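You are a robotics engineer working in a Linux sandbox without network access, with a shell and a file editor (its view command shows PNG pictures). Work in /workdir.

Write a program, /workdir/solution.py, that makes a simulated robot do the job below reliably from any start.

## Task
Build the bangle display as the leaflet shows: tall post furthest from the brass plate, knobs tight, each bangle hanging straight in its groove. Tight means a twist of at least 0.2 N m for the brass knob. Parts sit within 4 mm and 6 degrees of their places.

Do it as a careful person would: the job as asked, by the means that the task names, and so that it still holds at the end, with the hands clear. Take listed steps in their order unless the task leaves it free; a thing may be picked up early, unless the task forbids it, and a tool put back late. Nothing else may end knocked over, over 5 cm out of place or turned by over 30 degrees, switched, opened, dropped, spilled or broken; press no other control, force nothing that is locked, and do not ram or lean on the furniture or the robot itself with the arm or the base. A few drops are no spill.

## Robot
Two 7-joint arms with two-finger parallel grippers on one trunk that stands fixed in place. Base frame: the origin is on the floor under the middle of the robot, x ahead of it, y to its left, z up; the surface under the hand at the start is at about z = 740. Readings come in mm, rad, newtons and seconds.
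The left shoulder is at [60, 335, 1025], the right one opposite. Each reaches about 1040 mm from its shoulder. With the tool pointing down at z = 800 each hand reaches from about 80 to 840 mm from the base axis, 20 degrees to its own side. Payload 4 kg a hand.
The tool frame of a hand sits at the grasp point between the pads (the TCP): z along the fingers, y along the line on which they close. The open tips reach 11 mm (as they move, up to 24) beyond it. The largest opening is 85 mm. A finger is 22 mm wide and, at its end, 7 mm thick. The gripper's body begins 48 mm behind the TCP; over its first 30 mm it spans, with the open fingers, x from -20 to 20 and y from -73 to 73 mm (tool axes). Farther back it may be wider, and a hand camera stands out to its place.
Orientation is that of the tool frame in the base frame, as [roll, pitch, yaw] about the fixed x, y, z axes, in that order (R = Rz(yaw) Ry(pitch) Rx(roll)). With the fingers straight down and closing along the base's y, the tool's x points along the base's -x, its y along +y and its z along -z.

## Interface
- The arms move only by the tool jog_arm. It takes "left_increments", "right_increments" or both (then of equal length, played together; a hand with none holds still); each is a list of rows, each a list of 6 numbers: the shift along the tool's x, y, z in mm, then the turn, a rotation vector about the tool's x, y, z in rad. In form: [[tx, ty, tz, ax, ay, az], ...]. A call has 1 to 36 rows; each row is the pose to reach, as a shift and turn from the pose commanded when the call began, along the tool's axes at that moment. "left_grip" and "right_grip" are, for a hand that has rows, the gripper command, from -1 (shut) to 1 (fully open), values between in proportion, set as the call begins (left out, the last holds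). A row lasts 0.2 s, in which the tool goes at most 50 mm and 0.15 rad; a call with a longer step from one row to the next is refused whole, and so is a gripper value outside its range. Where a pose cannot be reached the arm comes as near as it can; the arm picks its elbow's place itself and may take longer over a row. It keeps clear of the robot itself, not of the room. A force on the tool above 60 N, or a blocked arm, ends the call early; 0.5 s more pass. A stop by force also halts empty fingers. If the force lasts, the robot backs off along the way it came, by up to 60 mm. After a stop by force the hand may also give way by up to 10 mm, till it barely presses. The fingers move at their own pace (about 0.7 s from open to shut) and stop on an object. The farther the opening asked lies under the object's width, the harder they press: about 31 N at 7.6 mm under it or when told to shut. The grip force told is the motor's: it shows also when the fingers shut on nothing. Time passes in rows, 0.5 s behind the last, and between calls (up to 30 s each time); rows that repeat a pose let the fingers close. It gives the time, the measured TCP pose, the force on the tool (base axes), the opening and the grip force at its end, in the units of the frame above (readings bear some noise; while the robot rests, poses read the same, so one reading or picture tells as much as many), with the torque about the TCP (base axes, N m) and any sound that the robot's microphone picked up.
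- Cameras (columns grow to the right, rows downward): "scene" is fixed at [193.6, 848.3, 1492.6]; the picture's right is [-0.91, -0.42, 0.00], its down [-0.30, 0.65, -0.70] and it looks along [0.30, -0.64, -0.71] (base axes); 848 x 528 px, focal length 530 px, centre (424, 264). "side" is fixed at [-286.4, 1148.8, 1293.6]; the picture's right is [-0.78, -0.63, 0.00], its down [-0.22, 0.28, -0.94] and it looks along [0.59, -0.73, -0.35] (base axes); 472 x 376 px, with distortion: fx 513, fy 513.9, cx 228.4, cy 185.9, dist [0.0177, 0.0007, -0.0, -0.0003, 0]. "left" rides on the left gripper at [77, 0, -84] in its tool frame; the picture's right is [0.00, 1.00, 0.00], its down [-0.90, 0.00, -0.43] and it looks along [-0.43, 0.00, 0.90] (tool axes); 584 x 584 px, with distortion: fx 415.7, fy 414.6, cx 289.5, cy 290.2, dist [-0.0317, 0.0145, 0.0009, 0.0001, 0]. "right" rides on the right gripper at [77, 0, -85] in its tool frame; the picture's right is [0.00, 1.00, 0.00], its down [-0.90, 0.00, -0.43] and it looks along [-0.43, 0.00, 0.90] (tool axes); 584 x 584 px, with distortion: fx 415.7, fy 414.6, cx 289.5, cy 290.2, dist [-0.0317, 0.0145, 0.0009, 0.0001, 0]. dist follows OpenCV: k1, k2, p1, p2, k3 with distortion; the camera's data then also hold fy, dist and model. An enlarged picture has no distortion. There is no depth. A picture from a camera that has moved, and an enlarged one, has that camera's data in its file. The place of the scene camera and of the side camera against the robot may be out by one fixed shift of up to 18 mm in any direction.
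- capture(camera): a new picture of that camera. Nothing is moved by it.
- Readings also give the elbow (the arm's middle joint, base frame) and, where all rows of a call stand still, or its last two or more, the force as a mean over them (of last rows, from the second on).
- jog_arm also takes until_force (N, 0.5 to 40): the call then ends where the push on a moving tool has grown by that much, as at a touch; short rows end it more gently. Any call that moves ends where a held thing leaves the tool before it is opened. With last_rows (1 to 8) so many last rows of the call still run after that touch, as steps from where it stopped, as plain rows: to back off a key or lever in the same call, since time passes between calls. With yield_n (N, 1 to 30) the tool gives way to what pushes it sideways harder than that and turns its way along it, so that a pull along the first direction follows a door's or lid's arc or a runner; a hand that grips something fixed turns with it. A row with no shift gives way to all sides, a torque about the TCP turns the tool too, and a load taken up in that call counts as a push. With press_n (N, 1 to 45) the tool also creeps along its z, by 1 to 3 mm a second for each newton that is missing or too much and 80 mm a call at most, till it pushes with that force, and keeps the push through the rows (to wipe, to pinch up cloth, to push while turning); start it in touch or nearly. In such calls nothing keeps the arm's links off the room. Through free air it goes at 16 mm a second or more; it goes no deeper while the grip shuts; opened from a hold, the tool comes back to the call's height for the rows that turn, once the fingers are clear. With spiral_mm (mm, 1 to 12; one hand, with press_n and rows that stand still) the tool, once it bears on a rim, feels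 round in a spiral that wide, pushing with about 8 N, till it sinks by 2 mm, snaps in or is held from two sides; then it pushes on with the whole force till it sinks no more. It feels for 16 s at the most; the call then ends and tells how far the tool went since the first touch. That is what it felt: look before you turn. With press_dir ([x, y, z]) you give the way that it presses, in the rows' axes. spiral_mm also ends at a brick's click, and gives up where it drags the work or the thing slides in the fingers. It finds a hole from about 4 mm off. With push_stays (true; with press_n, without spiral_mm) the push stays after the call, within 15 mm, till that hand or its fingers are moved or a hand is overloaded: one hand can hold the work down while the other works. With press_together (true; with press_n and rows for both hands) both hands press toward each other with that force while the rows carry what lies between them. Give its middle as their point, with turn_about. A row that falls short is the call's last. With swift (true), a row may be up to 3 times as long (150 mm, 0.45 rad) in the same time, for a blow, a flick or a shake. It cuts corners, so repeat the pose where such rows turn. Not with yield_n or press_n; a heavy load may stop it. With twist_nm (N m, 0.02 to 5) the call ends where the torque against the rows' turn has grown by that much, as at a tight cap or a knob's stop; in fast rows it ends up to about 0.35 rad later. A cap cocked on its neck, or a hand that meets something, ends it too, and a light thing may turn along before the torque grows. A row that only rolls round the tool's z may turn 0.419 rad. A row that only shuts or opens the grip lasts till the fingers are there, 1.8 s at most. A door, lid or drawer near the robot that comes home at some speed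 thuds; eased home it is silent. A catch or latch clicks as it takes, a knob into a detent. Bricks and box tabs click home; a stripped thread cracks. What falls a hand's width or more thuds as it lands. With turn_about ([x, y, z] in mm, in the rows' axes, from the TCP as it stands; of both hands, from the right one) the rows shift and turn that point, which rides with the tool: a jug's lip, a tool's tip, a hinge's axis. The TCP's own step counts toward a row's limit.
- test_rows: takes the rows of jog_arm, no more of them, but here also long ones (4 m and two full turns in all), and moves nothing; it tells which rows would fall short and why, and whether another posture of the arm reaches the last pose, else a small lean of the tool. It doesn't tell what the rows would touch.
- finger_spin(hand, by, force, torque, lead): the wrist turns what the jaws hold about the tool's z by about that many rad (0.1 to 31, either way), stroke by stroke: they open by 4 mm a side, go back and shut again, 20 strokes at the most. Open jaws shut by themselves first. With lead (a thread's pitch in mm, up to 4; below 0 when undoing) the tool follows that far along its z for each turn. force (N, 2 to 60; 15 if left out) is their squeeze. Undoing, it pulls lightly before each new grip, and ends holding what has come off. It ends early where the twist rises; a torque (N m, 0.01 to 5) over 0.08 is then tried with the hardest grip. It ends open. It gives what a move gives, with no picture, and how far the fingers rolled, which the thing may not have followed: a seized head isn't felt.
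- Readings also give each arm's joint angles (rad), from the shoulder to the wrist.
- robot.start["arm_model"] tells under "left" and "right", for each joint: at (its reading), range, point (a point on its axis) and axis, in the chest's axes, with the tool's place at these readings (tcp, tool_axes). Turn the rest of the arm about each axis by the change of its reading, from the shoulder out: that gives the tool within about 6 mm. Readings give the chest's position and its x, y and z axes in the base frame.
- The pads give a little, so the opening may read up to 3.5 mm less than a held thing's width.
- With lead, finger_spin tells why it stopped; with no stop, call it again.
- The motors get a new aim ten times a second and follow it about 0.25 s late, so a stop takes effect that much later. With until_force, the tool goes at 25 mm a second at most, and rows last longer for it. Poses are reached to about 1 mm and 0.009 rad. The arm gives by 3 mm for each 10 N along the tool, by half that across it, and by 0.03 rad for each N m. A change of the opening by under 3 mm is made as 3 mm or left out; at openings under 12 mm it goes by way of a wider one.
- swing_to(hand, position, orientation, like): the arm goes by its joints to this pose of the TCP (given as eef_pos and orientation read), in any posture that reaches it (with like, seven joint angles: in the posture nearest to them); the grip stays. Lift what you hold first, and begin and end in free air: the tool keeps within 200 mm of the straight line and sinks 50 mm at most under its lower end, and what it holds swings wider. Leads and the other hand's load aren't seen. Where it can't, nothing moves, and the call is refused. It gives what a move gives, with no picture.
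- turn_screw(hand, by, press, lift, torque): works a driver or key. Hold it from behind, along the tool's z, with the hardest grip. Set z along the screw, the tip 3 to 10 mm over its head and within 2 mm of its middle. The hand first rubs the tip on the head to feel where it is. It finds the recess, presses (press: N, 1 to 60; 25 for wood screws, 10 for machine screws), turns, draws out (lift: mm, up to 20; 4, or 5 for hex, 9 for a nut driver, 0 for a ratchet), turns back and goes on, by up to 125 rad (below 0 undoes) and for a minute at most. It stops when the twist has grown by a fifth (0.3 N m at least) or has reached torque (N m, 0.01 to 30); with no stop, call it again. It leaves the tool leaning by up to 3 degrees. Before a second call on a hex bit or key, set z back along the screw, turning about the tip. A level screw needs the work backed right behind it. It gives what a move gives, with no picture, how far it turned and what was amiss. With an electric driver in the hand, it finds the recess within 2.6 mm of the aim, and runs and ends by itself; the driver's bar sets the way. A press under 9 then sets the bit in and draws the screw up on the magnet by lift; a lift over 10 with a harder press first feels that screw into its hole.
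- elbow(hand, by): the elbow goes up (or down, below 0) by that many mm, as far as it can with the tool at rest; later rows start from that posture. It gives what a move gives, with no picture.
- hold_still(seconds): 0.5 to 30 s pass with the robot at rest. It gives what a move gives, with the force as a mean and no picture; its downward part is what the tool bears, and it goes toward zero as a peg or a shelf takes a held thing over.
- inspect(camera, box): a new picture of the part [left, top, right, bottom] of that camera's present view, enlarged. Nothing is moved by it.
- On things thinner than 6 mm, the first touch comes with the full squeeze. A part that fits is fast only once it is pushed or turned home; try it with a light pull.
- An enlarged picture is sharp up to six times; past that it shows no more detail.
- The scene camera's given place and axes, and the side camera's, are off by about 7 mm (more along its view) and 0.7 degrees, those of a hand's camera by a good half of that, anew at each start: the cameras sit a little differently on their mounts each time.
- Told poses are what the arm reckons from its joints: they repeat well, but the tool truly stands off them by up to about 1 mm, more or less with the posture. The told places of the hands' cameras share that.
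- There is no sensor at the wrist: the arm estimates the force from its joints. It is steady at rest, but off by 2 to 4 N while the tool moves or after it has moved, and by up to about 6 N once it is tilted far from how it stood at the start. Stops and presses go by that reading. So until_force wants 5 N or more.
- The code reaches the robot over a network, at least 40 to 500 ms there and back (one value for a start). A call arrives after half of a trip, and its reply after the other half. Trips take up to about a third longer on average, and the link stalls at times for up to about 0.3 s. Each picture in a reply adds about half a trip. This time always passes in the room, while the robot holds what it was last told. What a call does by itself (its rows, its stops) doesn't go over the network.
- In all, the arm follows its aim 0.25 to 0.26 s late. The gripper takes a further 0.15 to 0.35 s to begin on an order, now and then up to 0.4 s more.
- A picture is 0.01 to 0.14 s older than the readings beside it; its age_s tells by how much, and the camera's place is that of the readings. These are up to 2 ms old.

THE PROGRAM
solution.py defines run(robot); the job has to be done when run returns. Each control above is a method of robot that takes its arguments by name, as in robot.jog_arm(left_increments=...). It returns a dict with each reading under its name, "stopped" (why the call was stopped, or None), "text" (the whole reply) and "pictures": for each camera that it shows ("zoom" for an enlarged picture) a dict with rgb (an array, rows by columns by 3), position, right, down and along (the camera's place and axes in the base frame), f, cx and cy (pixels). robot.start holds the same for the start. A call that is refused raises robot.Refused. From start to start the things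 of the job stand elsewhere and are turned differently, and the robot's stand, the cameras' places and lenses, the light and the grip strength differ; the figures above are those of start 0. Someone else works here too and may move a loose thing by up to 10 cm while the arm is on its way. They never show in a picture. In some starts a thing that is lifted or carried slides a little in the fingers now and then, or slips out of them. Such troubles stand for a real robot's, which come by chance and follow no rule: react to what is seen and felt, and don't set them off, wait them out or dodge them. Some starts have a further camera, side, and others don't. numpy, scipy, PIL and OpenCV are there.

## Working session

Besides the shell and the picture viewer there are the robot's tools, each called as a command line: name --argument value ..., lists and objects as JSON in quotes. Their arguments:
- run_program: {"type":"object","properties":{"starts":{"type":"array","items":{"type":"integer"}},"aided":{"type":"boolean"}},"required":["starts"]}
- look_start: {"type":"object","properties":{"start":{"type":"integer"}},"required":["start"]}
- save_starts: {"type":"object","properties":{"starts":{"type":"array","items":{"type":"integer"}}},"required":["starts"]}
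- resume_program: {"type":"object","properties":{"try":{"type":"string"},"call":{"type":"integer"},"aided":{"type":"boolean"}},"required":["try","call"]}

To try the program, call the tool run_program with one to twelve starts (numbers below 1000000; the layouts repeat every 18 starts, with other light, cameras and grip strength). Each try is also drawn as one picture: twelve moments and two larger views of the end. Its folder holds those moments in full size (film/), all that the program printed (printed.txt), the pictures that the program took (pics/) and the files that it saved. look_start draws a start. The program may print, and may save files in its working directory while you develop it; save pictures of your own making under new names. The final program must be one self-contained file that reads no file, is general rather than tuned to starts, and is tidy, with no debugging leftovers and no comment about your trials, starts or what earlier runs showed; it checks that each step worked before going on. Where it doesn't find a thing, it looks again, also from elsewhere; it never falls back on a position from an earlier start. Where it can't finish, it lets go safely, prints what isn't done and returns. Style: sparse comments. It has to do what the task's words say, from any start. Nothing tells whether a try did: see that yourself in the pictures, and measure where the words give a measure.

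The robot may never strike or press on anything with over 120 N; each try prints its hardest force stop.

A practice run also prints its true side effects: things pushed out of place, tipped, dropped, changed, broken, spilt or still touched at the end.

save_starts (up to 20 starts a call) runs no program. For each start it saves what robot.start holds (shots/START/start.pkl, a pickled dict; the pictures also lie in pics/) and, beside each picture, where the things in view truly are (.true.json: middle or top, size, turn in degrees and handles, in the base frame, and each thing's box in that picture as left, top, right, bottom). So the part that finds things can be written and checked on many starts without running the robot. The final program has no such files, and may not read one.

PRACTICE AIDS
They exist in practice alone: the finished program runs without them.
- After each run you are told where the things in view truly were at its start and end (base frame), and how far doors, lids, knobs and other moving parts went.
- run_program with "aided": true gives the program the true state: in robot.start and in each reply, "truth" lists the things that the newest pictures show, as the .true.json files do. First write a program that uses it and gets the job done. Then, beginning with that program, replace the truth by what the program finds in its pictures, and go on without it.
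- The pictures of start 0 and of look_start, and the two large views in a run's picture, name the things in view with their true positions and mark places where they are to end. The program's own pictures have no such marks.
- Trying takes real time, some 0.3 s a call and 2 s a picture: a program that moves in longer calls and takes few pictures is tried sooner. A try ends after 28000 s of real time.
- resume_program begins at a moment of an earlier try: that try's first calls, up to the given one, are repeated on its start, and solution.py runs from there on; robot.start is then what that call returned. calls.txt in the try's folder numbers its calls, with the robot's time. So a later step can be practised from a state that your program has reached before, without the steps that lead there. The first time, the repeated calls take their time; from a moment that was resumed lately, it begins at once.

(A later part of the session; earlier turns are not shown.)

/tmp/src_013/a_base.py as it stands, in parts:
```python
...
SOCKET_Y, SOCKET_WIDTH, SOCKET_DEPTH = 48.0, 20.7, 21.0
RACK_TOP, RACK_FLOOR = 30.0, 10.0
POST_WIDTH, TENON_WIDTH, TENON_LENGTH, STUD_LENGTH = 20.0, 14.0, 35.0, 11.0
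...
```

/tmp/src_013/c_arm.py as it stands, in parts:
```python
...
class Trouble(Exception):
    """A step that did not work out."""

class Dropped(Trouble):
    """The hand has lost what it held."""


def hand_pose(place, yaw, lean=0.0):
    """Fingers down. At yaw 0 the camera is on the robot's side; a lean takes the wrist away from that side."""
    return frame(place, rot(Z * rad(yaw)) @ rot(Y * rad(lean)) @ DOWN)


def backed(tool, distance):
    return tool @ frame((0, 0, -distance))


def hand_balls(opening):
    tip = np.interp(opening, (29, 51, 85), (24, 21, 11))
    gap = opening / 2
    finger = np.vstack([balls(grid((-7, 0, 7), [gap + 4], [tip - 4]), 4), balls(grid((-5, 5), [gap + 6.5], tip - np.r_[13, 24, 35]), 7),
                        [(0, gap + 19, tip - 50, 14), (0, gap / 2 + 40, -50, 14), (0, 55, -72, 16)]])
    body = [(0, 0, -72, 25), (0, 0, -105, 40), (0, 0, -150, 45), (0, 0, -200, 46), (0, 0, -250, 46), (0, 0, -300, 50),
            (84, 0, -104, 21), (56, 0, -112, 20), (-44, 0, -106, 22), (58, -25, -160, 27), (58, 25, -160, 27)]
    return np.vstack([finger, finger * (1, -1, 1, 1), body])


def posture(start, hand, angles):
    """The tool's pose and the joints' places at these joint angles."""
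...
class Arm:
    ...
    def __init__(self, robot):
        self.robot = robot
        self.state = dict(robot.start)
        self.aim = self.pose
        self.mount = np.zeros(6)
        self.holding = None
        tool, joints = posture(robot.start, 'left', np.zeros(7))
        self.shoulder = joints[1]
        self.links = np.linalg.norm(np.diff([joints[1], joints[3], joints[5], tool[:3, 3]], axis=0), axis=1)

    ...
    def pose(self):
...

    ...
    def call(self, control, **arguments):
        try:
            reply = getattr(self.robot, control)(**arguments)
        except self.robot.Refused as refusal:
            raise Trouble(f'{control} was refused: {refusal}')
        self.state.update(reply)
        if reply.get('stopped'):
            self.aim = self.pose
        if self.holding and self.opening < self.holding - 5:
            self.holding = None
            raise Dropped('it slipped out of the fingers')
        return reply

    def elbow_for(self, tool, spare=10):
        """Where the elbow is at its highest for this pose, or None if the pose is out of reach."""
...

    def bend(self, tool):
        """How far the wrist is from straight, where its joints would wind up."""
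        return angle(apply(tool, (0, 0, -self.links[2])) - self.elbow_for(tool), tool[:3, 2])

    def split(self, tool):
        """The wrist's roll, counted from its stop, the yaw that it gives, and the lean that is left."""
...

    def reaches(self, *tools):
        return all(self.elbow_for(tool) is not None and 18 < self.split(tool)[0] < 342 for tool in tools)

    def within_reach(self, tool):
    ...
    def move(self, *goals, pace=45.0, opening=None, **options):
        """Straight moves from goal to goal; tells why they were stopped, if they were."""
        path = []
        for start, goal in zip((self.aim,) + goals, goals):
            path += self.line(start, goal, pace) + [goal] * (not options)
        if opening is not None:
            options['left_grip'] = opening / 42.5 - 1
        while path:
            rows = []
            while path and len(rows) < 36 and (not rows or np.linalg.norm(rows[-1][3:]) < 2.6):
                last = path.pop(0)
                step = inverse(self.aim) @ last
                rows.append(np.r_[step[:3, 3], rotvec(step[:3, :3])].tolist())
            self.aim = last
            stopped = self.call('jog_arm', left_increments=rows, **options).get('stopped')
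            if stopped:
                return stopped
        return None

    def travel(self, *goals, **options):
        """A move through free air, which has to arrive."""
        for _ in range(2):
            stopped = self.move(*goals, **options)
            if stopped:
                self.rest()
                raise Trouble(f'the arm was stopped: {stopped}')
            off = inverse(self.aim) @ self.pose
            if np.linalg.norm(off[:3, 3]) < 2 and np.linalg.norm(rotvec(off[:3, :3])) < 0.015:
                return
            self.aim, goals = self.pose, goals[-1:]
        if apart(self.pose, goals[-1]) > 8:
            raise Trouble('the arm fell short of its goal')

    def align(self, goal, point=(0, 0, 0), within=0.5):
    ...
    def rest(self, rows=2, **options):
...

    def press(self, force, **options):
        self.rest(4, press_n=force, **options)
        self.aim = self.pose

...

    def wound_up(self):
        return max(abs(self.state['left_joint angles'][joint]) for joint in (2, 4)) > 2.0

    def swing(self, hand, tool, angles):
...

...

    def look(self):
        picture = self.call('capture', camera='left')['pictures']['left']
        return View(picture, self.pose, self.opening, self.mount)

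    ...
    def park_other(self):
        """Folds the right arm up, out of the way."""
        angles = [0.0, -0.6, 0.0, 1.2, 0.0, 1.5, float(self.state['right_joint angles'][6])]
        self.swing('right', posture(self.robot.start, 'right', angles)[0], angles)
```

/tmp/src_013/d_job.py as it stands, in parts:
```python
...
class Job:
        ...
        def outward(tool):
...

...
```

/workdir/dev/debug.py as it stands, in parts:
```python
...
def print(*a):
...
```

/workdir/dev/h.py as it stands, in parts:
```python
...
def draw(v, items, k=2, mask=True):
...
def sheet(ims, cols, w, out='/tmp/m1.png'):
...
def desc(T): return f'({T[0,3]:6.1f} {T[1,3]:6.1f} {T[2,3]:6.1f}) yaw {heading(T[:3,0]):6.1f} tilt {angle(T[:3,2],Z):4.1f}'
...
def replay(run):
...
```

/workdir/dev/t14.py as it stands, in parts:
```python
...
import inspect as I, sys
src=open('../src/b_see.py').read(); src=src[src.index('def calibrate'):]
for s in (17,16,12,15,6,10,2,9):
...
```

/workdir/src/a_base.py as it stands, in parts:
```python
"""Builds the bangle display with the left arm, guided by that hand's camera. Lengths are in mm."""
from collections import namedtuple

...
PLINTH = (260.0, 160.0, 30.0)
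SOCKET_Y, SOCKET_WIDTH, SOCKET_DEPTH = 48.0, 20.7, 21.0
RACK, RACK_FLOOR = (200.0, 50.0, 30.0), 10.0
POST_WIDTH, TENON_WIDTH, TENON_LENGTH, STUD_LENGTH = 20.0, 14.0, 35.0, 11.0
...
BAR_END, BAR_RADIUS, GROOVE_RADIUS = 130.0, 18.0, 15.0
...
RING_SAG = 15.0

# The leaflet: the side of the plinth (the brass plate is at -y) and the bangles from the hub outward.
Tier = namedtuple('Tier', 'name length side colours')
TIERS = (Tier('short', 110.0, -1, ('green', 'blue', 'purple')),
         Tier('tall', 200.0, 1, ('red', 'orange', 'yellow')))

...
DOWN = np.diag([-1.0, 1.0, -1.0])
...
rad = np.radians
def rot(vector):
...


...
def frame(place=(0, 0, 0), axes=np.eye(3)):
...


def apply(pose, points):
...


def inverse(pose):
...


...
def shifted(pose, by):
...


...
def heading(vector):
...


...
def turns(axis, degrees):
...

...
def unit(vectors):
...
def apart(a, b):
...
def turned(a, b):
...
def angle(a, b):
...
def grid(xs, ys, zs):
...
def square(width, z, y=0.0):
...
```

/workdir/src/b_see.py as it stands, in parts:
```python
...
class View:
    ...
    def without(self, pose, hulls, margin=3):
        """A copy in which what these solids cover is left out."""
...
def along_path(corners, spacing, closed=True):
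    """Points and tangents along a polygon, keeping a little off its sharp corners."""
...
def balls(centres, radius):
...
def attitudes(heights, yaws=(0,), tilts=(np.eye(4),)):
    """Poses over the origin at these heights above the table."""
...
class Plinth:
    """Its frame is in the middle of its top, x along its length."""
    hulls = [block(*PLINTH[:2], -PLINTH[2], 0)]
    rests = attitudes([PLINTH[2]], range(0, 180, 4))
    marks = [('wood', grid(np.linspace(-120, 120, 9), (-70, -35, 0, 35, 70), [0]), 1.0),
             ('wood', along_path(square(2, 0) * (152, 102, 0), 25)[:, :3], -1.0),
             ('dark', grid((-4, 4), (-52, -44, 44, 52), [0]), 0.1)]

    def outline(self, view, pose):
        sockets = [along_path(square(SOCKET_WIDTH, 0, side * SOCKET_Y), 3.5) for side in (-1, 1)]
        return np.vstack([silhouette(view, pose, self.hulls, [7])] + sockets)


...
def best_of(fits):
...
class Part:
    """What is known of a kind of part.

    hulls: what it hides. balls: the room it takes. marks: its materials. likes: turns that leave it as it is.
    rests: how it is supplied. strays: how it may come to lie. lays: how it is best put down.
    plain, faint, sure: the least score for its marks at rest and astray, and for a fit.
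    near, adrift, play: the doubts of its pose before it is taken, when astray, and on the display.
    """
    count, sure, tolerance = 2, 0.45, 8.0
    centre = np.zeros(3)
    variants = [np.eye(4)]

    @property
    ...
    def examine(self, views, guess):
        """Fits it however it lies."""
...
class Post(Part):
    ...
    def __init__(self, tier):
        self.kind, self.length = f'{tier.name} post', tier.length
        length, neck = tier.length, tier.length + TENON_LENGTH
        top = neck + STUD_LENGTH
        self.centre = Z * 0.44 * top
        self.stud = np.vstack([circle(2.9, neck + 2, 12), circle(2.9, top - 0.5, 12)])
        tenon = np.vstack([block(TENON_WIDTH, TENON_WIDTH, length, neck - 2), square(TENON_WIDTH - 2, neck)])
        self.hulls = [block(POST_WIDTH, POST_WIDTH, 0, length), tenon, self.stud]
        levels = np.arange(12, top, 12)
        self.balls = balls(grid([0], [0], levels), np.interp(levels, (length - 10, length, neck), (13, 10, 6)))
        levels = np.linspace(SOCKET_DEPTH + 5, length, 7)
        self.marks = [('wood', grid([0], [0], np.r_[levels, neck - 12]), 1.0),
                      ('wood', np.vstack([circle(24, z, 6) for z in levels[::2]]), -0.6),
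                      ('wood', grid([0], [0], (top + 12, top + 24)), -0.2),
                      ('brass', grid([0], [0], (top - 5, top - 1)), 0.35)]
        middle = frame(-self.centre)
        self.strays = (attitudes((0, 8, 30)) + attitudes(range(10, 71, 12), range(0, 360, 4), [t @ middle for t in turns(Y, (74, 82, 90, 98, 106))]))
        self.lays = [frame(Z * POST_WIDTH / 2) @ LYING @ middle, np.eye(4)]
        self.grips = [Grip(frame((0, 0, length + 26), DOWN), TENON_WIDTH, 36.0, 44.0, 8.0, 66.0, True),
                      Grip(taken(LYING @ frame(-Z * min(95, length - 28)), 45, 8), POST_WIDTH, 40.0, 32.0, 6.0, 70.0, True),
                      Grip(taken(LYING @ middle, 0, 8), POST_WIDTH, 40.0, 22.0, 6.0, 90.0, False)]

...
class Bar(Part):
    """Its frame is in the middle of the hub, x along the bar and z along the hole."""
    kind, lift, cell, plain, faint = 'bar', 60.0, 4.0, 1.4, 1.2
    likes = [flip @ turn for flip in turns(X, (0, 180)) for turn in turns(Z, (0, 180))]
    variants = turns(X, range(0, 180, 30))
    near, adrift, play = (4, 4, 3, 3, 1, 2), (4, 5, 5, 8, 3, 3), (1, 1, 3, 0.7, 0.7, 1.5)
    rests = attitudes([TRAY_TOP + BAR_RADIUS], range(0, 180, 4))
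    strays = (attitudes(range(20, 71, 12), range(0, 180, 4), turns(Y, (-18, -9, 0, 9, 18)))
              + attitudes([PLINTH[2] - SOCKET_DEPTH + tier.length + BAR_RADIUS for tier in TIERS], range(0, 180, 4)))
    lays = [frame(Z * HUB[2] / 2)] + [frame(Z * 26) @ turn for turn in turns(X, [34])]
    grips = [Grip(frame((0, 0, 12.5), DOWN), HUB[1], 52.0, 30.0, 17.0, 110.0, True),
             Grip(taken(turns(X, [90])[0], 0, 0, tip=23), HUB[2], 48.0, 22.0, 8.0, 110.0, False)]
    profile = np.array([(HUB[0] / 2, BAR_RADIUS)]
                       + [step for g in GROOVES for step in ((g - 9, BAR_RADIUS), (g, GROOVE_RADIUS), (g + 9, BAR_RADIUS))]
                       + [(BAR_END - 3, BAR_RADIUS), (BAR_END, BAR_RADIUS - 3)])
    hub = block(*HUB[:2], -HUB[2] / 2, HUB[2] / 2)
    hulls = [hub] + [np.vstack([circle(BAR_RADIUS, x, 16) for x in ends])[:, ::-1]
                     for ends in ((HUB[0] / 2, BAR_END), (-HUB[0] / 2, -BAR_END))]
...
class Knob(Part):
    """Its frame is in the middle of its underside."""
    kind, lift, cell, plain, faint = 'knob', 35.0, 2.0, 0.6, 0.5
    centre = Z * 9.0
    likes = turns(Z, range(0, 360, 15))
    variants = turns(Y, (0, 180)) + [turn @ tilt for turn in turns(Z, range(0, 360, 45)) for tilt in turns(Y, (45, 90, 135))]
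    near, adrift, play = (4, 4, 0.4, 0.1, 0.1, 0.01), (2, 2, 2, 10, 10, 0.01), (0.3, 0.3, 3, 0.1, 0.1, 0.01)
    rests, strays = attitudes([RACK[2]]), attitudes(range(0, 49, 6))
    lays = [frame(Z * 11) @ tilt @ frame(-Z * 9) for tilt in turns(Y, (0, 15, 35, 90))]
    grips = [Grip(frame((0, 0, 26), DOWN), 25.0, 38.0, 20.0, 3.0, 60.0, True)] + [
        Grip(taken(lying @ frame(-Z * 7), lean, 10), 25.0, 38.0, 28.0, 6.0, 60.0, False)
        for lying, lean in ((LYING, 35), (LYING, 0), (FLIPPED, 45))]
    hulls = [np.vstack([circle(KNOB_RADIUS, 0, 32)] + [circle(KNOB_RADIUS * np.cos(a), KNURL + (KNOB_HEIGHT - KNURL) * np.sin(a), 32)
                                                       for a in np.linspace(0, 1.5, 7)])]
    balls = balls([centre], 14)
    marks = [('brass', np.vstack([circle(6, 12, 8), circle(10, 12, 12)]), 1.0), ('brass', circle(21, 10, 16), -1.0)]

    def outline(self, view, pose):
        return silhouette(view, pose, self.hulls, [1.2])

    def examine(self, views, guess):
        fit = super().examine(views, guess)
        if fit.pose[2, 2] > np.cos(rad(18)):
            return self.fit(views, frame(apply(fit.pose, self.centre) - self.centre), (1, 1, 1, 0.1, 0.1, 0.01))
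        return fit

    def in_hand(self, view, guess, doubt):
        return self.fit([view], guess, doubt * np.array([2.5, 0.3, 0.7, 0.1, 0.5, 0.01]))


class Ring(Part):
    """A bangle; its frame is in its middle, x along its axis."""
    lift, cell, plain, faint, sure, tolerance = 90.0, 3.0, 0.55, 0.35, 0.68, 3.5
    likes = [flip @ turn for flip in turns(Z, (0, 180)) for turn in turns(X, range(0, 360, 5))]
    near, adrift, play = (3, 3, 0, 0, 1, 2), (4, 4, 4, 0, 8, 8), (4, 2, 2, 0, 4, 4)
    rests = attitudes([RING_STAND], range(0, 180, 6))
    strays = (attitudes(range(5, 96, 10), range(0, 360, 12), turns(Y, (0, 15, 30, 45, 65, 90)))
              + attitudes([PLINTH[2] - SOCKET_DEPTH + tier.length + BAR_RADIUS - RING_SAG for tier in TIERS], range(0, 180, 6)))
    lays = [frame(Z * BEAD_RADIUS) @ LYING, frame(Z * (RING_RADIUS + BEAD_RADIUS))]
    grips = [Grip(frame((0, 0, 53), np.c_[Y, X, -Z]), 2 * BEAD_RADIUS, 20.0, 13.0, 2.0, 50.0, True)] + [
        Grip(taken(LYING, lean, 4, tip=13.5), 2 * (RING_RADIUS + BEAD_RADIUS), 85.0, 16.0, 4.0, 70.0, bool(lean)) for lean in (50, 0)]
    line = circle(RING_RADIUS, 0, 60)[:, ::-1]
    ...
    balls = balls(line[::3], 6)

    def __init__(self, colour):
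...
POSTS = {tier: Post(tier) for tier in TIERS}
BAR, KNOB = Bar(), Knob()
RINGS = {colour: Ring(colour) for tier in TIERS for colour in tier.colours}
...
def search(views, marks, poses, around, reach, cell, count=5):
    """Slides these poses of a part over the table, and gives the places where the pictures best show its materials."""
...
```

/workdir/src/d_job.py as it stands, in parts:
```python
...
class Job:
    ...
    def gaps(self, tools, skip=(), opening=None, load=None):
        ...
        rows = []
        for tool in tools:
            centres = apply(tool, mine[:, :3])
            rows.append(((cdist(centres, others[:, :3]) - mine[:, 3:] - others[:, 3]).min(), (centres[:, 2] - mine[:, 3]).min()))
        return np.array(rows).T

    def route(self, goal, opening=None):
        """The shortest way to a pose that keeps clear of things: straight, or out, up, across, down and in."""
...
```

```bash
cd /workdir/dev; cat h.py; cat t18.py; cat mock.py; cat lg.py; cat sum.py
```

```text
import glob, json, numpy as np, cv2, time
from PIL import Image
for _f in sorted(glob.glob('/workdir/src/[ab]_*.py')): exec(compile(open(_f).read(), _f, 'exec'))
np.set_printoptions(precision=2, suppress=True, linewidth=190)
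def loadpic(f):
    f = f[:-4] if f.endswith('.png') else f
    d = json.load(open(f + '.json')); d['rgb'] = np.array(Image.open(f + '.png').convert('RGB')); return d
def toolof(pic):
    u,_,vt=np.linalg.svd(np.c_[pic['right'],pic['down'],pic['along']]); C=u@vt
    a=rad(25.4); Ct=np.c_[[0,1,0],[-np.cos(a),0,-np.sin(a)],[-np.sin(a),0,np.cos(a)]]
    R=C@Ct.T
    return frame(np.array(pic['position'])-R@np.array([77,0,-84.3]),R)
def lv(f, opening=85, mount=np.zeros(6)):
    p=loadpic(f); v=View(p,toolof(p),opening,mount); v.name=f; return v
def truth(s):
    T={}
    for f in glob.glob(f'/workdir/shots/{s}/pics/*.true.json'):
        for t in json.load(open(f))['things']: T[(t['name'],tuple(t['centre']))]=t
    return lambda n:[t for t in T.values() if n in t['name']]
def draw(v, items, k=2, mask=True):
    im=v.rgb.copy()
    if mask: im[v.mask==0]=im[v.mask==0]*.7+[40,0,40]
    im=cv2.resize(im.clip(0,255).astype(np.uint8),None,fx=k,fy=k,interpolation=cv2.INTER_CUBIC)
    for part,pose in items:
        if isinstance(part,Ring):
            for u in v.project(apply(pose,Ring.line)): cv2.circle(im,tuple(((u+.5)*k).astype(int).tolist()),1,(255,255,255),-1)
            continue
        m=matches(v,part,pose,4)
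        for u,o,s in zip(v.project(apply(pose,m[0])),m[3],m[4]):
            cv2.circle(im,tuple(((u+.5)*k).astype(int).tolist()),1,(0,255,255) if abs(o)<1.6 and s>FAINT else (255,0,255),-1)
    return im
def sheet(ims, cols, w, out='/tmp/m1.png'):
    ims=[cv2.resize(i if i.ndim==3 else np.dstack([i]*3),(w,int(w*i.shape[0]/i.shape[1])),interpolation=cv2.INTER_AREA) for i in ims]
    h=max(i.shape[0] for i in ims); M=np.zeros((h*((len(ims)+cols-1)//cols),w*cols,3),np.uint8)
    for k,i in enumerate(ims): M[k//cols*h:k//cols*h+i.shape[0],k%cols*w:k%cols*w+w]=i
    Image.fromarray(M).save(out)
def desc(T): return f'({T[0,3]:6.1f} {T[1,3]:6.1f} {T[2,3]:6.1f}) yaw {heading(T[:3,0]):6.1f} tilt {angle(T[:3,2],Z):4.1f}'
S=(1,3,4,5,6,7,8,11,13,14)
def survey(s,m=np.zeros(6)):
    F=sorted(glob.glob(f'/workdir/runs/009_start{s}/pics/*_left.png'))[1:]
    return [lv(f,85 if i<6 else 40,m) for i,f in enumerate(F)]
import pickle
def replay(run):
    D=pickle.load(open(f'/workdir/runs/{run}/views.pkl','rb')); F=[f for f in sorted(glob.glob(f'/workdir/runs/{run}/pics/*.png'),key=lambda f:int(f.split('/')[-1].split('_')[0])) if '/000_' not in f]
    assert len(F)>=len(D),(len(F),len(D))
    files=dict(zip(sorted(D),F))
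    def get(n,mount=None):
        d=D[n]; v=View(loadpic(files[n]),d['tool'],d['opening'],d['mount'] if mount is None else mount); v.d=d; v.name=files[n]; return v
    get.D=D; get.files=files; get.mount=D[max(D)]['mount']; return get
def show(*pairs,cols=3,w=520,crop=None):
    ims=[]
    for run,n in pairs:
        im=np.array(Image.open(replay(run).files[n]).convert('RGB'))
        if crop: im=im[crop[1]:crop[3],crop[0]:crop[2]].copy()
        cv2.putText(im,f'{run[4:]} #{n}',(4,18),0,.6,(255,0,255),2); ims.append(im)
    sheet(ims,cols,w)
# stray search on the drop pictures
from h import *
import re,sys
def truths(run,n):
    T={}; 
    for l in open(f'/workdir/runs/{run}/log.txt'):
        if l.startswith('#') and int(l[1:].split()[0])>n: break
        if 'TRUTH' in l: T.setdefault(l.split('TRUTH ')[1].split(' (')[0],[]).append(l.split('TRUTH ')[1].strip())
    return T
cases=[('013_start36',26,28,POSTS[TIERS[0]]),('013_start37',26,28,POSTS[TIERS[0]]),('013_start39',26,28,POSTS[TIERS[0]]),('013_start43',26,28,POSTS[TIERS[0]]),('013_start46',26,28,POSTS[TIERS[0]]),
('013_start37',39,41,POSTS[TIERS[1]]),('013_start39',39,41,POSTS[TIERS[1]]),('013_start43',40,42,POSTS[TIERS[1]]),('013_start46',39,41,POSTS[TIERS[1]]),('013_start46',67,69,POSTS[TIERS[1]])]
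if 'ring' in sys.argv:
    cases=[(f'013_start{s}',a+d,a+d+2,RINGS[c]) for s,d in ((37,0),(39,0),(43,2),(46,0)) for a,c in ((54,'green'),(67,'red'),(80,'yellow'))]
ims=[]
for run,a,b,part in cases:
    g=replay(run); V=[g(a),g(b)]
    if part is POSTS[TIERS[0]]:
        for k,L,P,pl,ld in V[0].d['things']:
            if L==200: V=[v.without(P,POSTS[TIERS[1]].hulls,8) for v in V]
    place=V[1].eye+V[1].pose[:3,2]*380
    t=time.time(); G=search(V,part.stray_marks,part.strays,place,220,part.cell); t1=time.time()-t
    F=[part.examine(V,x.pose) for x in G]; f=best_of(F)
    print(run,b,part.kind,f'{t1:.0f}s {time.time()-t-t1:.0f}s',' '.join(f'{x.quality:.2f}/{y.quality:.2f}' for x,y in zip(G,F)),desc(f.pose@frame(Z*(part.length+46)/2) if hasattr(part,'length') else f.pose), f'ax {angle(f.pose[:3,0],Z):.0f}')
    T=truths(run,b); print('      ',[v[-1] for k,v in T.items() if part.kind.split()[0] in k])
    ims.append(draw(V[1],[(part,y.pose) for y in F if y.quality>part.sure] or [(part,f.pose)],1))
sheet(ims,4,390)
import glob, sys, pickle, json, time, numpy as np
for _f in sorted(glob.glob('/workdir/src/*.py')): exec(compile(open(_f).read(), _f, 'exec'))
np.set_printoptions(precision=1, suppress=True, linewidth=190)
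def truth(s):
    T={}
    for f in glob.glob(f'/workdir/shots/{s}/pics/*.true.json'):
        for t in json.load(open(f))['things']: T[(t['name'],tuple(t['centre']))]=t
    return lambda n:[t for t in T.values() if n in t['name']]
class R:
    class Refused(Exception): pass
    def __init__(s,n):
        s.start=pickle.load(open(f'../shots/{n}/start.pkl','rb')); s.T=frame(s.start['left_eef_pos'],Rotation.from_euler('xyz',s.start['left_orientation']).as_matrix()); s.o=85; s.t=0; s.path=[]
    def rep(s,**k): return dict(dict(left_eef_pos=s.T[:3,3].tolist(),left_orientation=Rotation.from_matrix(s.T[:3,:3]).as_euler('xyz').tolist(),left_opening=s.o,left_elbow=[0,0,2000],**{'left_joint angles':[0]*7},stopped=None,clock=s.t,left_contact_force=[0,0,0]),**k)
    def jog_arm(s,left_increments,left_grip=None,**k):
        last=np.zeros(6); assert len(left_increments)<=36
        for r in np.array(left_increments):
            roll=abs(r[:2]).max()<1e-6 and abs(r[3:5]).max()<1e-6
            assert np.linalg.norm(r[:3]-last[:3])<50.01 and np.linalg.norm(rotvec(rot(last[3:]).T@rot(r[3:])))<(.419 if roll else .1501),(r,last)
            s.t+=max(.2,np.linalg.norm(r[:3]-last[:3])/25*('until_force' in k)); last=r; s.path.append(s.T@frame(r[:3],rot(r[3:])))
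        s.T=s.path[-1]; s.t+=.9
        if left_grip is not None:
            s.o=42.5*(left_grip+1)
            if s.o<1: s.o=min(J.things,key=lambda t:apart(t.pose,s.T@t.part.held)).part.width
        if 'until_force' in k and J.load and J.load.part.kind=='knob' and last[2]>14: s.k=getattr(s,'k',0)+1; s.T=shifted(s.T,(10 if s.k%2 else 6)*Z); return s.rep(stopped='force')
        return s.rep()
    def swing_to(s,**k): return s.rep()
    def finger_spin(s,**k): s.t+=40; s.o=38; return s.rep(stopped='torque')
class V:
    def __init__(s,t): s.tool=t
    def without(s,*a): return s
    def remount(s,m): pass
def _look(self):
    if '-v' in sys.argv: print('    look',self.pose[:3,3],np.array(self.split(self.pose)[1]%360).round(),np.degrees(self.split(self.pose)[2]),'bend',round(self.bend(self.pose)),J.load and J.load.part.kind)
    return V(self.pose)
Arm.look=_look; Arm.zoom=lambda s,v,p:v
def fit_edges(v,p,g,*a,**k): return Fit(g,1.)
fit_ring=fit_edges
def calibrate(v,p): return np.zeros(6),Fit(p,1.)
def plate_shows(v,p): return float(p[0,1]>0)
def search(views,marks,z,around,reach,yaws=(0,),cell=3,count=4):
    if marks is Plinth.marks: n='plinth'
    elif marks is Bar.marks: n='bar'
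    elif marks is Knob.marks: n='knob'
    elif marks[0][0]=='wood': n='tall' if marks[0][1][:,2].max()>200 else 'short'
    else: n=marks[0][0]
    L=G(n)
    if n=='knob' and len(L)<2: L=[dict(centre=np.array(G('tall')[0]['centre'])*a+np.array(G('short')[0]['centre'])*(1-a),yaw=0) for a in (.35,.65)]
    if len(L)<2 and n not in('plinth','tall','short'):
        A=np.array([t['centre'][:2] for t in G('bangle')]); 
        if not hasattr(G,'spare'):
            c=A.mean(0); u=np.linalg.svd(A-c)[2]; 
            y=rad(G('bangle')[0]['yaw']); e=np.array([np.cos(y),np.sin(y)]); 
            if abs(e[1])<.7: e=np.array([-e[1],e[0]])
            f=np.array([-e[1],e[0]]); a=(A-c)@e; b=(A-c)@f
            C=np.array([c+e*(a.min()+32*i)+f*bb for i in range(6) for bb in (b.min(),b.max())])
            G.spare=[p for p in C if np.linalg.norm(A-p,axis=1).min()>15]; G.got={}
        if n not in G.got: G.got[n]=[dict(centre=G.spare.pop(),yaw=G('bangle')[0]['yaw']) for _ in range(2-len(L)) if G.spare]
        L=L+G.got[n]
    return [Fit(flat((*t['centre'][:2],z),t['yaw']),3.) for t in L]
_r=Job.route
def _route(self,goal,*a):
    try: return _r(self,goal,*a)
    except Trouble:
        print('   from',self.arm.aim[:3,3],np.array(self.arm.split(self.arm.aim)[:2]),'to',goal[:3,3],np.array(self.arm.split(goal)[:2]),self.arm.reaches(goal),self.gaps([self.arm.aim,goal]).ravel()); raise
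Job.route=_route; TRIES=1
for n in [int(a) for a in sys.argv[1:] if a.isdigit()] or range(18):
    G=truth(n); r=R(n); J=Job(r); t=time.time(); print(n,end=' '); J.build()
    P=np.array([p[:3,3] for p in r.path]); print(f'   robot {r.t:.0f}s cpu {time.time()-t:.0f}s',P.min(0),P.max(0))
import sys,re
# lg.py run from to : compact log
run,a,b=sys.argv[1],int(sys.argv[2]),int(sys.argv[3]); n=0
for l in open(f'/workdir/runs/{run}/log.txt'):
    if l.startswith('#'): n=int(l[1:].split()[0])
    if a<=n<=b and ('TRUTH' not in l or '-t' in sys.argv) and ('jog_arm' not in l or '-j' not in sys.argv) and not l.rstrip().endswith('capture'):
        l=l.replace('jog_arm increm=','j').replace('fit_edges ','').replace(': the force on the tool changed by as much as was asked; the c','').replace('(left hand)','').replace('stopped in row','STOP')
        l=re.sub(r' +',' ',l).replace('[ ','[').replace(' ]',']'); l=re.sub(r' \d\.\ds$','',l.rstrip())
        if '-e' not in sys.argv: l=re.sub(r' elb \d+ q7? \S+','',l)
        print(l[:210])
import sys,re,glob,numpy as np
for f in sorted(glob.glob(f'/workdir/runs/{sys.argv[1]}_start*/log.txt')):
    L=open(f).read().split('\n'); print('##',f.split('/')[-2]); step=''; n=0; out=[]
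    for l in L:
        if l.startswith('#'): n=int(l[1:].split()[0])
        if l.startswith('====='): step=l[6:].replace('the ','').replace(' bangle at','')
        if 'HELD' in l:
            v=[float(x) for x in re.findall(r'-?\d+\.\d*',l)]
            nom={'post':(0,0,136 if 'short' in step else 226),'bar':(0,0,12.5),'knob':(0,0,26)}.get(step.split()[-1],(0,0,53))
            d=np.array(v[:3])-nom
            if abs(d).max()>2.2 or abs(np.array(v[3:])).max()>1.5: out.append(f'#{n} {step} HELD {d.round(1)} {v[3:]}')
        m=re.search(r'fit_(edges|ring) (\w+) q (\S+) .* d (\[.*?\])',l)
        if m and 'finding' not in step:
            d=np.array([float(x) for x in re.findall(r'-?\d+\.\d*',m[4])])
            if (float(m[3])<.55 and m[2]!='Ring' or np.linalg.norm(d)>5) and not srch: out.append(f'#{n} {step} {m[2]} q{m[3]} d{d}')
        srch = 'search' in l or (srch and not l.startswith('#')) if 'srch' in dir() else False
        if 'heard' in l or 'spiral' in l or '!!!!' in l: out.append(f'#{n} {step} '+re.sub(r'.*(heard.*|spiral\S*)',r'\1',l)[:90])
    print('\n'.join('  '+o for o in out))
```

```bash
cd /workdir; cat dev/e_drop.py; ls runs; nproc; free -g | head -2
```

```text
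def run(robot):
    J = _job[0] = Job(robot); arm = J.arm
    try:
        arm.park_other(); J.survey()
        rng = np.random.default_rng(int(J.plinth[0, 3] * 100))
        def drop(thing, yaw, lean, target, z, tilt):
            J.pick(thing, yaw, lean)
            here = arm.pose[:3, 3]; place = here + rng.uniform(0.3, 1.0) * (target - here); place[2] = z
            tool = hand_pose(place, yaw, tilt)
            J.go(tool); arm.holding = None
            arm.move(shifted(tool, 60 * unit((target - here) * (1, 1, 0))), opening=85, pace=25)
            J.load = None; J.things.remove(thing)
            _say('DROPPED', thing.part.kind, place)
            arm.travel(arm.within_reach(at_height(arm.pose, HIGH_Z + 50)))
            place[2] = TABLE_Z
            views = [J.overlook(place, 380, y, 20) for y in (90, 180)]
            if thing.part.kind == 'knob':
                fits = [f for z in (743, 770) for f in search(views, Knob.marks, z, place, 220, (0,), 2, 3)]
                fits = [f for f in fits if all(apart(f.pose, t.pose) > 25 for t in J.things if t.part.kind == 'knob')]
                best = max(fits, key=lambda f: f.quality); _say('KNOB AT', best.pose[:3, 3], best.quality)
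                J.floor = LOW_Z
                for y in (180, 90):
                    J.overlook(best.pose[:3, 3] + 10 * Z, 230, y, 0)
        mid = J.plinth[:3, 3]
        for k in range(2):
            for job in (lambda: drop(J.loose(Knob()), 180, 0, mid, rng.uniform(830, 950), rng.uniform(0, 45) * k),):
                try: job()
                except Trouble as t: print(t)
        for tier in TIERS:
            try: drop(J.posts[tier], 90, 0, mid, tier.length + 26 + rng.uniform(800, 830), 0)
            except Trouble as t: print(t)
        for colour, reach in (('green', 0.15), ('red', 1), ('yellow', 0.6)):
            try:
                t = J.loose(Ring(colour)); drop(t, 180, 25, t.pose[:3, 3] + reach * (mid - t.pose[:3, 3]), rng.uniform(920, 1000), 20)
            except Trouble as t: print(t)
    except Exception:
        _say(_tb.format_exc()); _print(_tb.format_exc()[-500:])
002_start5
003_start0
004_start0
005_start0
006_start0
007_start0
008_start0
009_start1
009_start11
009_start13
009_start14
009_start3
009_start4
009_start5
009_start6
009_start7
009_start8
010_start0
010_start11
010_start6
011_start10
011_start12
011_start15
011_start16
011_start17
011_start2
011_start6
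011_start9
012_start18
012_start19
012_start20
012_start21
012_start22
012_start23
012_start25
012_start26
012_start27
012_start29
012_start31
012_start32
013_start36
013_start37
013_start39
013_start43
013_start46
014_start18
014_start36
014_start37
014_start39
014_start43
014_start46
2
               total        used        free      shared  buff/cache   available
Mem:               3           0           3           0           0           3
```

```bash
cd /workdir/dev; cat > t18.py <<'EOF'
# stray search on the drop pictures
from h import *
import re,sys
def truths(run,n):
    T={}; 
    for l in open(f'/workdir/runs/{run}/log.txt'):
        if l.startswith('#') and int(l[1:].split()[0])>n: break
        if 'TRUTH' in l: T.setdefault(l.split('TRUTH ')[1].split(' (')[0],[]).append(l.split('TRUTH ')[1].strip())
    return T
cases=[('013_start36',26,28,POSTS[TIERS[0]]),('013_start37',26,28,POSTS[TIERS[0]]),('013_start39',26,28,POSTS[TIERS[0]]),('013_start43',26,28,POSTS[TIERS[0]]),('013_start46',26,28,POSTS[TIERS[0]]),
('013_start37',39,41,POSTS[TIERS[1]]),('013_start39',39,41,POSTS[TIERS[1]]),('013_start43',40,42,POSTS[TIERS[1]]),('013_start46',39,41,POSTS[TIERS[1]]),('013_start46',67,69,POSTS[TIERS[1]])]
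if 'ring' in sys.argv:
    cases=[(f'013_start{s}',a+d,a+d+2,RINGS[c]) for s,d in ((37,0),(39,0),(43,2),(46,0)) for a,c in ((54,'green'),(67,'red'),(80,'yellow'))]
ims=[]
for run,a,b,part in cases:
    g=replay(run)
    if a not in g.D or b not in g.D: print('skip',run,a); continue
    V=[g(a),g(b)]
    for k,L,P,pl,ld in V[0].d['things']:
        if L==200 and part is POSTS[TIERS[0]]: V=[v.without(P,POSTS[TIERS[1]].hulls,8) for v in V]
        if k=='bar': V=[v.without(P,BAR.hulls,4) for v in V]
    place=V[1].eye+V[1].pose[:3,2]*380
    groups=[part.strays[:3],part.strays[3:]] if isinstance(part,Post) else [part.strays]
    t=time.time(); G=[x for grp in groups for x in search(V,part.stray_marks,grp,place,220,part.cell,count=8)]; t1=time.time()-t
    F=[part.examine(V,x.pose) for x in G]; f=best_of(F)
    print(run,b,part.kind,f'{t1:.0f}s {time.time()-t-t1:.0f}s',' '.join(f'{x.quality:.2f}/{y.quality:.2f}' for x,y in zip(G,F)),desc(f.pose@frame(Z*(part.length+46)/2) if hasattr(part,'length') else f.pose), f'ax {angle(f.pose[:3,0],Z):.0f}')
    T=truths(run,b); print('      ',[v[-1] for k,v in T.items() if part.kind.split()[0] in k])
    ims.append(draw(V[1],[(part,y.pose) for y in F if y.quality>part.sure] or [(part,f.pose)],1))
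sheet(ims,4,390)
EOF
python3 t18.py
```

```text
013_start36 28 short post 3s 2s 1.42/0.60 1.00/0.34 0.99/0.32 0.97/0.33 0.96/0.38 0.94/0.37 0.94/0.38 0.90/0.35 1.31/0.39 1.30/0.45 1.30/0.42 1.29/0.44 1.28/0.39 1.25/0.41 1.24/0.37 1.24/0.35 ( 397.1  294.2  827.6) yaw    1.4 tilt  2.7 ax 88
       ['short post (398.0, 294.0, 849.0) -89.0 0']
013_start37 28 short post 3s 2s 1.36/0.34 1.07/0.30 0.98/0.39 0.97/0.27 0.96/0.42 0.95/0.29 0.95/0.24 0.94/0.38 1.24/0.16 1.24/0.28 1.21/0.45 1.19/0.38 1.18/0.37 1.15/0.46 1.13/0.37 1.11/0.29 ( 517.9   97.4  792.4) yaw    5.4 tilt 73.2 ax 105
       ['short post (515.0, 233.0, 849.0) -94.0 0']
013_start39 28 short post 3s 2s 1.27/0.59 1.09/0.33 1.03/0.42 0.98/0.40 0.97/0.35 0.94/0.39 0.93/0.33 0.92/0.19 1.34/0.23 1.30/0.13 1.26/0.34 1.19/0.39 1.16/0.47 1.15/0.34 1.15/0.54 1.14/0.25 ( 544.7  168.5  831.3) yaw   -3.7 tilt  0.2 ax 90
       ['short post (545.0, 170.0, 849.0) -93.0 0']
013_start43 28 short post 3s 2s 1.63/0.80 1.19/0.30 1.10/0.40 1.07/0.30 1.06/0.35 1.05/0.36 1.03/0.34 1.03/0.36 1.36/0.22 1.33/0.33 1.31/0.40 1.30/0.55 1.30/0.43 1.29/0.34 1.29/0.48 1.28/0.31 ( 411.3  290.5  814.7) yaw   87.9 tilt  0.3 ax 90
       ['short post (413.0, 290.0, 818.0) -90.0 0']
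013_start46 28 short post 3s 2s 1.35/0.60 1.13/0.36 1.07/0.33 1.07/0.29 1.03/0.24 1.00/0.38 0.99/0.27 0.98/0.30 1.37/0.29 1.34/0.20 1.19/0.43 1.19/0.43 1.18/0.54 1.16/0.31 1.15/0.27 1.15/0.35 ( 519.4  235.7  833.9) yaw    7.6 tilt  0.3 ax 90
       ['short post (520.0, 236.0, 849.0) -85.0 0']
013_start37 41 tall post 3s 3s 1.26/0.38 1.15/0.30 1.12/0.34 1.02/0.33 0.98/0.37 0.87/0.31 0.87/0.36 0.87/0.27 1.23/0.32 1.23/0.23 1.17/0.57 1.16/0.19 1.15/0.40 1.15/0.27 1.14/0.51 1.14/0.26 ( 510.2  140.0  772.5) yaw -137.6 tilt 81.1 ax 163
       ['tall post (528.0, 382.0, 788.0) -143.0 84']
013_start39 41 tall post 3s 3s 1.47/0.85 0.98/0.36 0.95/0.32 0.95/0.36 0.93/0.26 0.92/0.25 0.91/0.36 0.89/0.25 1.24/0.35 1.24/0.39 1.23/0.38 1.19/0.41 1.18/0.24 1.18/0.38 1.16/0.42 1.15/0.38 ( 573.0  287.1  862.1) yaw   -3.6 tilt  0.0 ax 90
       ['tall post (574.0, 288.0, 863.0) -94.0 0']
013_start43 42 tall post 3s 3s 1.17/0.44 1.02/0.36 0.98/0.29 0.98/0.36 0.96/0.37 0.94/0.40 0.93/0.42 0.93/0.33 1.32/0.27 1.31/0.29 1.29/0.33 1.28/0.28 1.24/0.27 1.22/0.25 1.20/0.29 1.20/0.30 ( 412.5  285.6  855.8) yaw   56.5 tilt  1.7 ax 91
       ['tall post (496.0, 56.0, 805.0) -90.0 78']
013_start46 41 tall post 3s 3s 1.22/0.81 0.98/0.38 0.97/0.37 0.95/0.42 0.94/0.29 0.91/0.30 0.90/0.29 0.84/0.28 1.27/0.39 1.23/0.43 1.17/0.24 1.15/0.24 1.13/0.49 1.12/0.30 1.12/0.35 1.11/0.63 ( 558.5  252.9  891.8) yaw    2.0 tilt  0.3 ax 90
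       ['tall post (559.0, 253.0, 894.0) -89.0 0']
013_start46 69 tall post 3s 3s 1.10/0.40 1.01/0.36 0.93/0.30 0.93/0.37 0.92/0.22 0.88/0.27 0.88/0.37 0.88/0.24 1.43/0.30 1.38/0.64 1.35/0.34 1.32/0.31 1.26/0.23 1.25/0.30 1.24/0.57 1.23/0.46 ( 568.2  115.1  778.1) yaw    2.8 tilt 90.6 ax 76
       ['tall post (566.0, 115.0, 781.0) 78.0 90']
```

```bash
cd /workdir; python3 - <<'EOF'
import re
p='src/c_arm.py'; s=open(p).read()
s=s.replace('''class Dropped(Trouble):
    """The hand has lost what it held."""


def hand_pose(place, yaw, lean=0.0):
    """Fingers down. At yaw 0 the camera is on the robot's side; a lean takes the wrist away from that side."""
    return frame(place, rot(Z * rad(yaw)) @ rot(Y * rad(lean)) @ DOWN)


def backed(tool, distance):
    return tool @ frame((0, 0, -distance))
''','''def backed(tool, distance):
    return tool @ frame((0, 0, -distance))


def levelled(tool):
    """The pose without a slight sideways lean, so that both fingers are equally low."""
    lean, pads = np.arctan2(tool[2, 1], -tool[2, 2]), frame(15 * Z)
    return tool @ pads @ frame(axes=rot(X * lean)) @ inverse(pads) if abs(lean) < rad(20) else tool
''')
s=s.replace('''    body = [(0, 0, -72, 25), (0, 0, -105, 40), (0, 0, -150, 45), (0, 0, -200, 46), (0, 0, -250, 46), (0, 0, -300, 50),
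            (84,''','''    body = [(-12, 0, -56, 9), (12, 0, -56, 9), (0, 0, -72, 25), (0, 0, -105, 40), (0, 0, -150, 45), (0, 0, -200, 46),
            (0, 0, -250, 46), (0, 0, -300, 50), (84,''')
s=s.replace('''(0, 0, -300, 50), (84, 0, -104, 21), (56, 0, -112, 20), (-44, 0, -106, 22), (58, -25, -160, 27), (58, 25, -160, 27)]''','''(0, 0, -300, 50), (84, 0, -104, 21), (56, 0, -112, 20), (-44, 0, -106, 22),
            (58, -25, -160, 27), (58, 25, -160, 27)]''')
s=s.replace('''        self.holding = None
        tool, joints''','''        self.holding = None
        self.stalled = False
        tool, joints''')
s=s.replace("raise Dropped('it slipped out of the fingers')","raise Trouble('it slipped out of the fingers')")
s=s.replace('''    def bend(self, tool):
        """How far the wrist is from straight, where its joints would wind up."""
        return angle(apply(tool, (0, 0, -self.links[2])) - self.elbow_for(tool), tool[:3, 2])
''','''    def ease(self, tool):
        """By how many degrees the wrist is from straight and the upper arm from upright, where the joints wind up."""
        elbow, wrist = self.elbow_for(tool), apply(tool, (0, 0, -self.links[2]))
        forward = unit((wrist - self.shoulder) * (1, 1, 0))
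        return min(angle(wrist - elbow, tool[:3, 2]), 110 - angle(elbow - self.shoulder, forward))
''')
s=s.replace('''        return all(self.elbow_for(tool) is not None and 18 < self.split(tool)[0] < 342 for tool in tools)
''','''        for tool in tools:
            sideways = abs(90 - angle(tool[:3, 2], np.cross(Z, tool[:3, 3] - self.shoulder)))
            if self.elbow_for(tool) is None or abs(self.split(tool)[0] - 180) > 162 - 0.8 * sideways:
                return False
        return True
''')
s=s.replace('''            if stopped:
                self.rest()
                raise Trouble(f'the arm was stopped: {stopped}')
''','''            if self.give_way() or stopped:
                raise Trouble(f'the arm was stopped: {stopped or "it touches something"}')
''')
s=s.replace('''        if apart(self.pose, goals[-1]) > 8:
            raise Trouble('the arm fell short of its goal')
''','''        if apart(self.pose, goals[-1]) > 8 or turned(self.pose, goals[-1]) > 8:
            self.stalled = True
            raise Trouble('the arm fell short of its goal')

    def give_way(self):
        """Backs away from whatever pushes on the hand; tells whether anything did."""
        for turn in range(4):
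            push = np.array(self.state['left_contact_force'])
            if np.linalg.norm(push) < 11:
                break
            self.aim = self.pose
            self.move(shifted(self.aim, 4 * unit(push)))
        return turn > 0
''')
s=s.replace('''        self.rest(4, press_n=force, **options)
''','''        self.rest(4, press_n=force, press_dir=(-self.aim[2, :3]).tolist(), **options)
''')
a=s.index('    def wound_up(self):'); b=s.index('    def look(self):')
s=s[:a]+'''    def swing(self, hand, angles):
        tool = posture(self.robot.start, hand, angles)[0]
        self.call('swing_to', hand=hand, position=tool[:3, 3].tolist(), like=[float(value) for value in angles],
                  orientation=Rotation.from_matrix(tool[:3, :3]).as_euler('xyz').tolist())

    def wound_up(self):
        return self.stalled or max(abs(self.state['left_joint angles'][joint]) for joint in (0, 2, 4)) > 2.1

    def unwind(self, is_free):
        """Swings in stages to a posture with the elbow up and the forearm untwisted, if the tool's way is free."""
        self.stalled = False
        easy = [-rad(heading(self.pose[:3, 3] - self.shoulder)), 0.15, 0, 1.3, 0, 1.69, 0]
        way = np.linspace(self.state['left_joint angles'], easy, 13)
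        if is_free([posture(self.robot.start, 'left', angles)[0] for angles in way]):
            for angles in way[3::3]:
                self.swing('left', angles)
                self.aim = self.pose

'''+s[b:]
s=s.replace('''        angles = [0.0, -0.6, 0.0, 1.2, 0.0, 1.5, float(self.state['right_joint angles'][6])]
        self.swing('right', posture(self.robot.start, 'right', angles)[0], angles)''','''        self.swing('right', [0.0, -0.6, 0.0, 1.2, 0.0, 1.5, self.state['right_joint angles'][6]])''')
open(p,'w').write(s)

p='src/b_see.py'; s=open(p).read()
s=s.replace('''    rests = attitudes([PLINTH[2]], range(0, 180, 4))
    marks = [('wood', grid(np.linspace''','''    balls = balls(along_path(square(2, -15) * (115, 65, 1), 15)[:, :3], 15)
    rests = attitudes([PLINTH[2]], range(0, 180, 4))
    marks = [('wood', grid(np.linspace''')
s=s.replace('''        self.strays = (attitudes((0, 8, 30)) + attitudes(range(10, 71, 12), range(0, 360, 4), [t @ middle for t in turns(Y, (74, 82, 90, 98, 106))]))
''','''        fallen = attitudes(range(10, 71, 12), range(0, 360, 4), [tilt @ middle for tilt in turns(Y, range(74, 107, 8))])
        self.strays = [attitudes([z]) for z in (0, RACK_FLOOR, PLINTH[2])] + [fallen]
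''')
s=s.replace('''    strays = (attitudes(range(20, 71, 12), range(0, 180, 4), turns(Y, (-18, -9, 0, 9, 18)))
              + attitudes([PLINTH[2] - SOCKET_DEPTH + tier.length + BAR_RADIUS for tier in TIERS], range(0, 180, 4)))
''','''    strays = [attitudes(range(22, 71, 12), range(0, 180, 4), turns(Y, range(-18, 19, 9))),
              attitudes([tier.height + z for tier in TIERS for z in (0, 18, 36)], range(0, 180, 4))]
''')
s=s.replace("rests, strays = attitudes([RACK[2]]), attitudes(range(0, 49, 6))","rests, strays = attitudes([RACK_TOP]), [attitudes(range(0, 49, 6))]")
s=s.replace('''    strays = (attitudes(range(5, 96, 10), range(0, 360, 12), turns(Y, (0, 15, 30, 45, 65, 90)))
              + attitudes([PLINTH[2] - SOCKET_DEPTH + tier.length + BAR_RADIUS - RING_SAG for tier in TIERS], range(0, 180, 6)))
''','''    strays = [attitudes(range(5, 96, 10), range(0, 360, 12), turns(Y, (0, 15, 30, 45, 65, 90))),
              attitudes([tier.height - RING_SAG for tier in TIERS], range(0, 180, 6))]
''')
s=s.replace("rests: how it is supplied. strays: how it may come to lie.","rests: how it is supplied. strays: groups of ways in which it may come to lie.")
open(p,'w').write(s)

p='src/a_base.py'; s=open(p).read()
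s=s.replace("RACK, RACK_FLOOR = (200.0, 50.0, 30.0), 10.0","RACK_TOP, RACK_FLOOR = 30.0, 10.0")
s=s.replace("from collections import namedtuple","from collections import Counter, namedtuple")
s=s.replace('''# The leaflet: the side of the plinth (the brass plate is at -y) and the bangles from the hub outward.
Tier = namedtuple('Tier', 'name length side colours')
TIERS = (Tier('short', 110.0, -1, ('green', 'blue', 'purple')),
         Tier('tall', 200.0, 1, ('red', 'orange', 'yellow')))''','''# The leaflet: each post's length, its bar's height over the table, its side of the plinth (the brass plate is at -y)
# and its bangles from the hub outward.
Tier = namedtuple('Tier', 'name length height side colours')
TIERS = (Tier('short', 110.0, 137.0, -1, ('green', 'blue', 'purple')),
         Tier('tall', 200.0, 227.0, 1, ('red', 'orange', 'yellow')))''')
open(p,'w').write(s)
EOF
grep -n "F \[" runs/012_start18/log.txt | awk -F'F \\[' '{split($2,a,"]"); n=split(a[1],b," "); m=sqrt(b[1]^2+b[2]^2+b[3]^2); if (m>8) print substr($1,1,90), a[1]}' | head -30
```

```text
90:#31 49.3 jog_arm increm=4 press_=8 -> [405.9 163.9 884.2] yaw 111 lean 0 off [ 0.4 -0.3 -0.6  1.3  8.4
```

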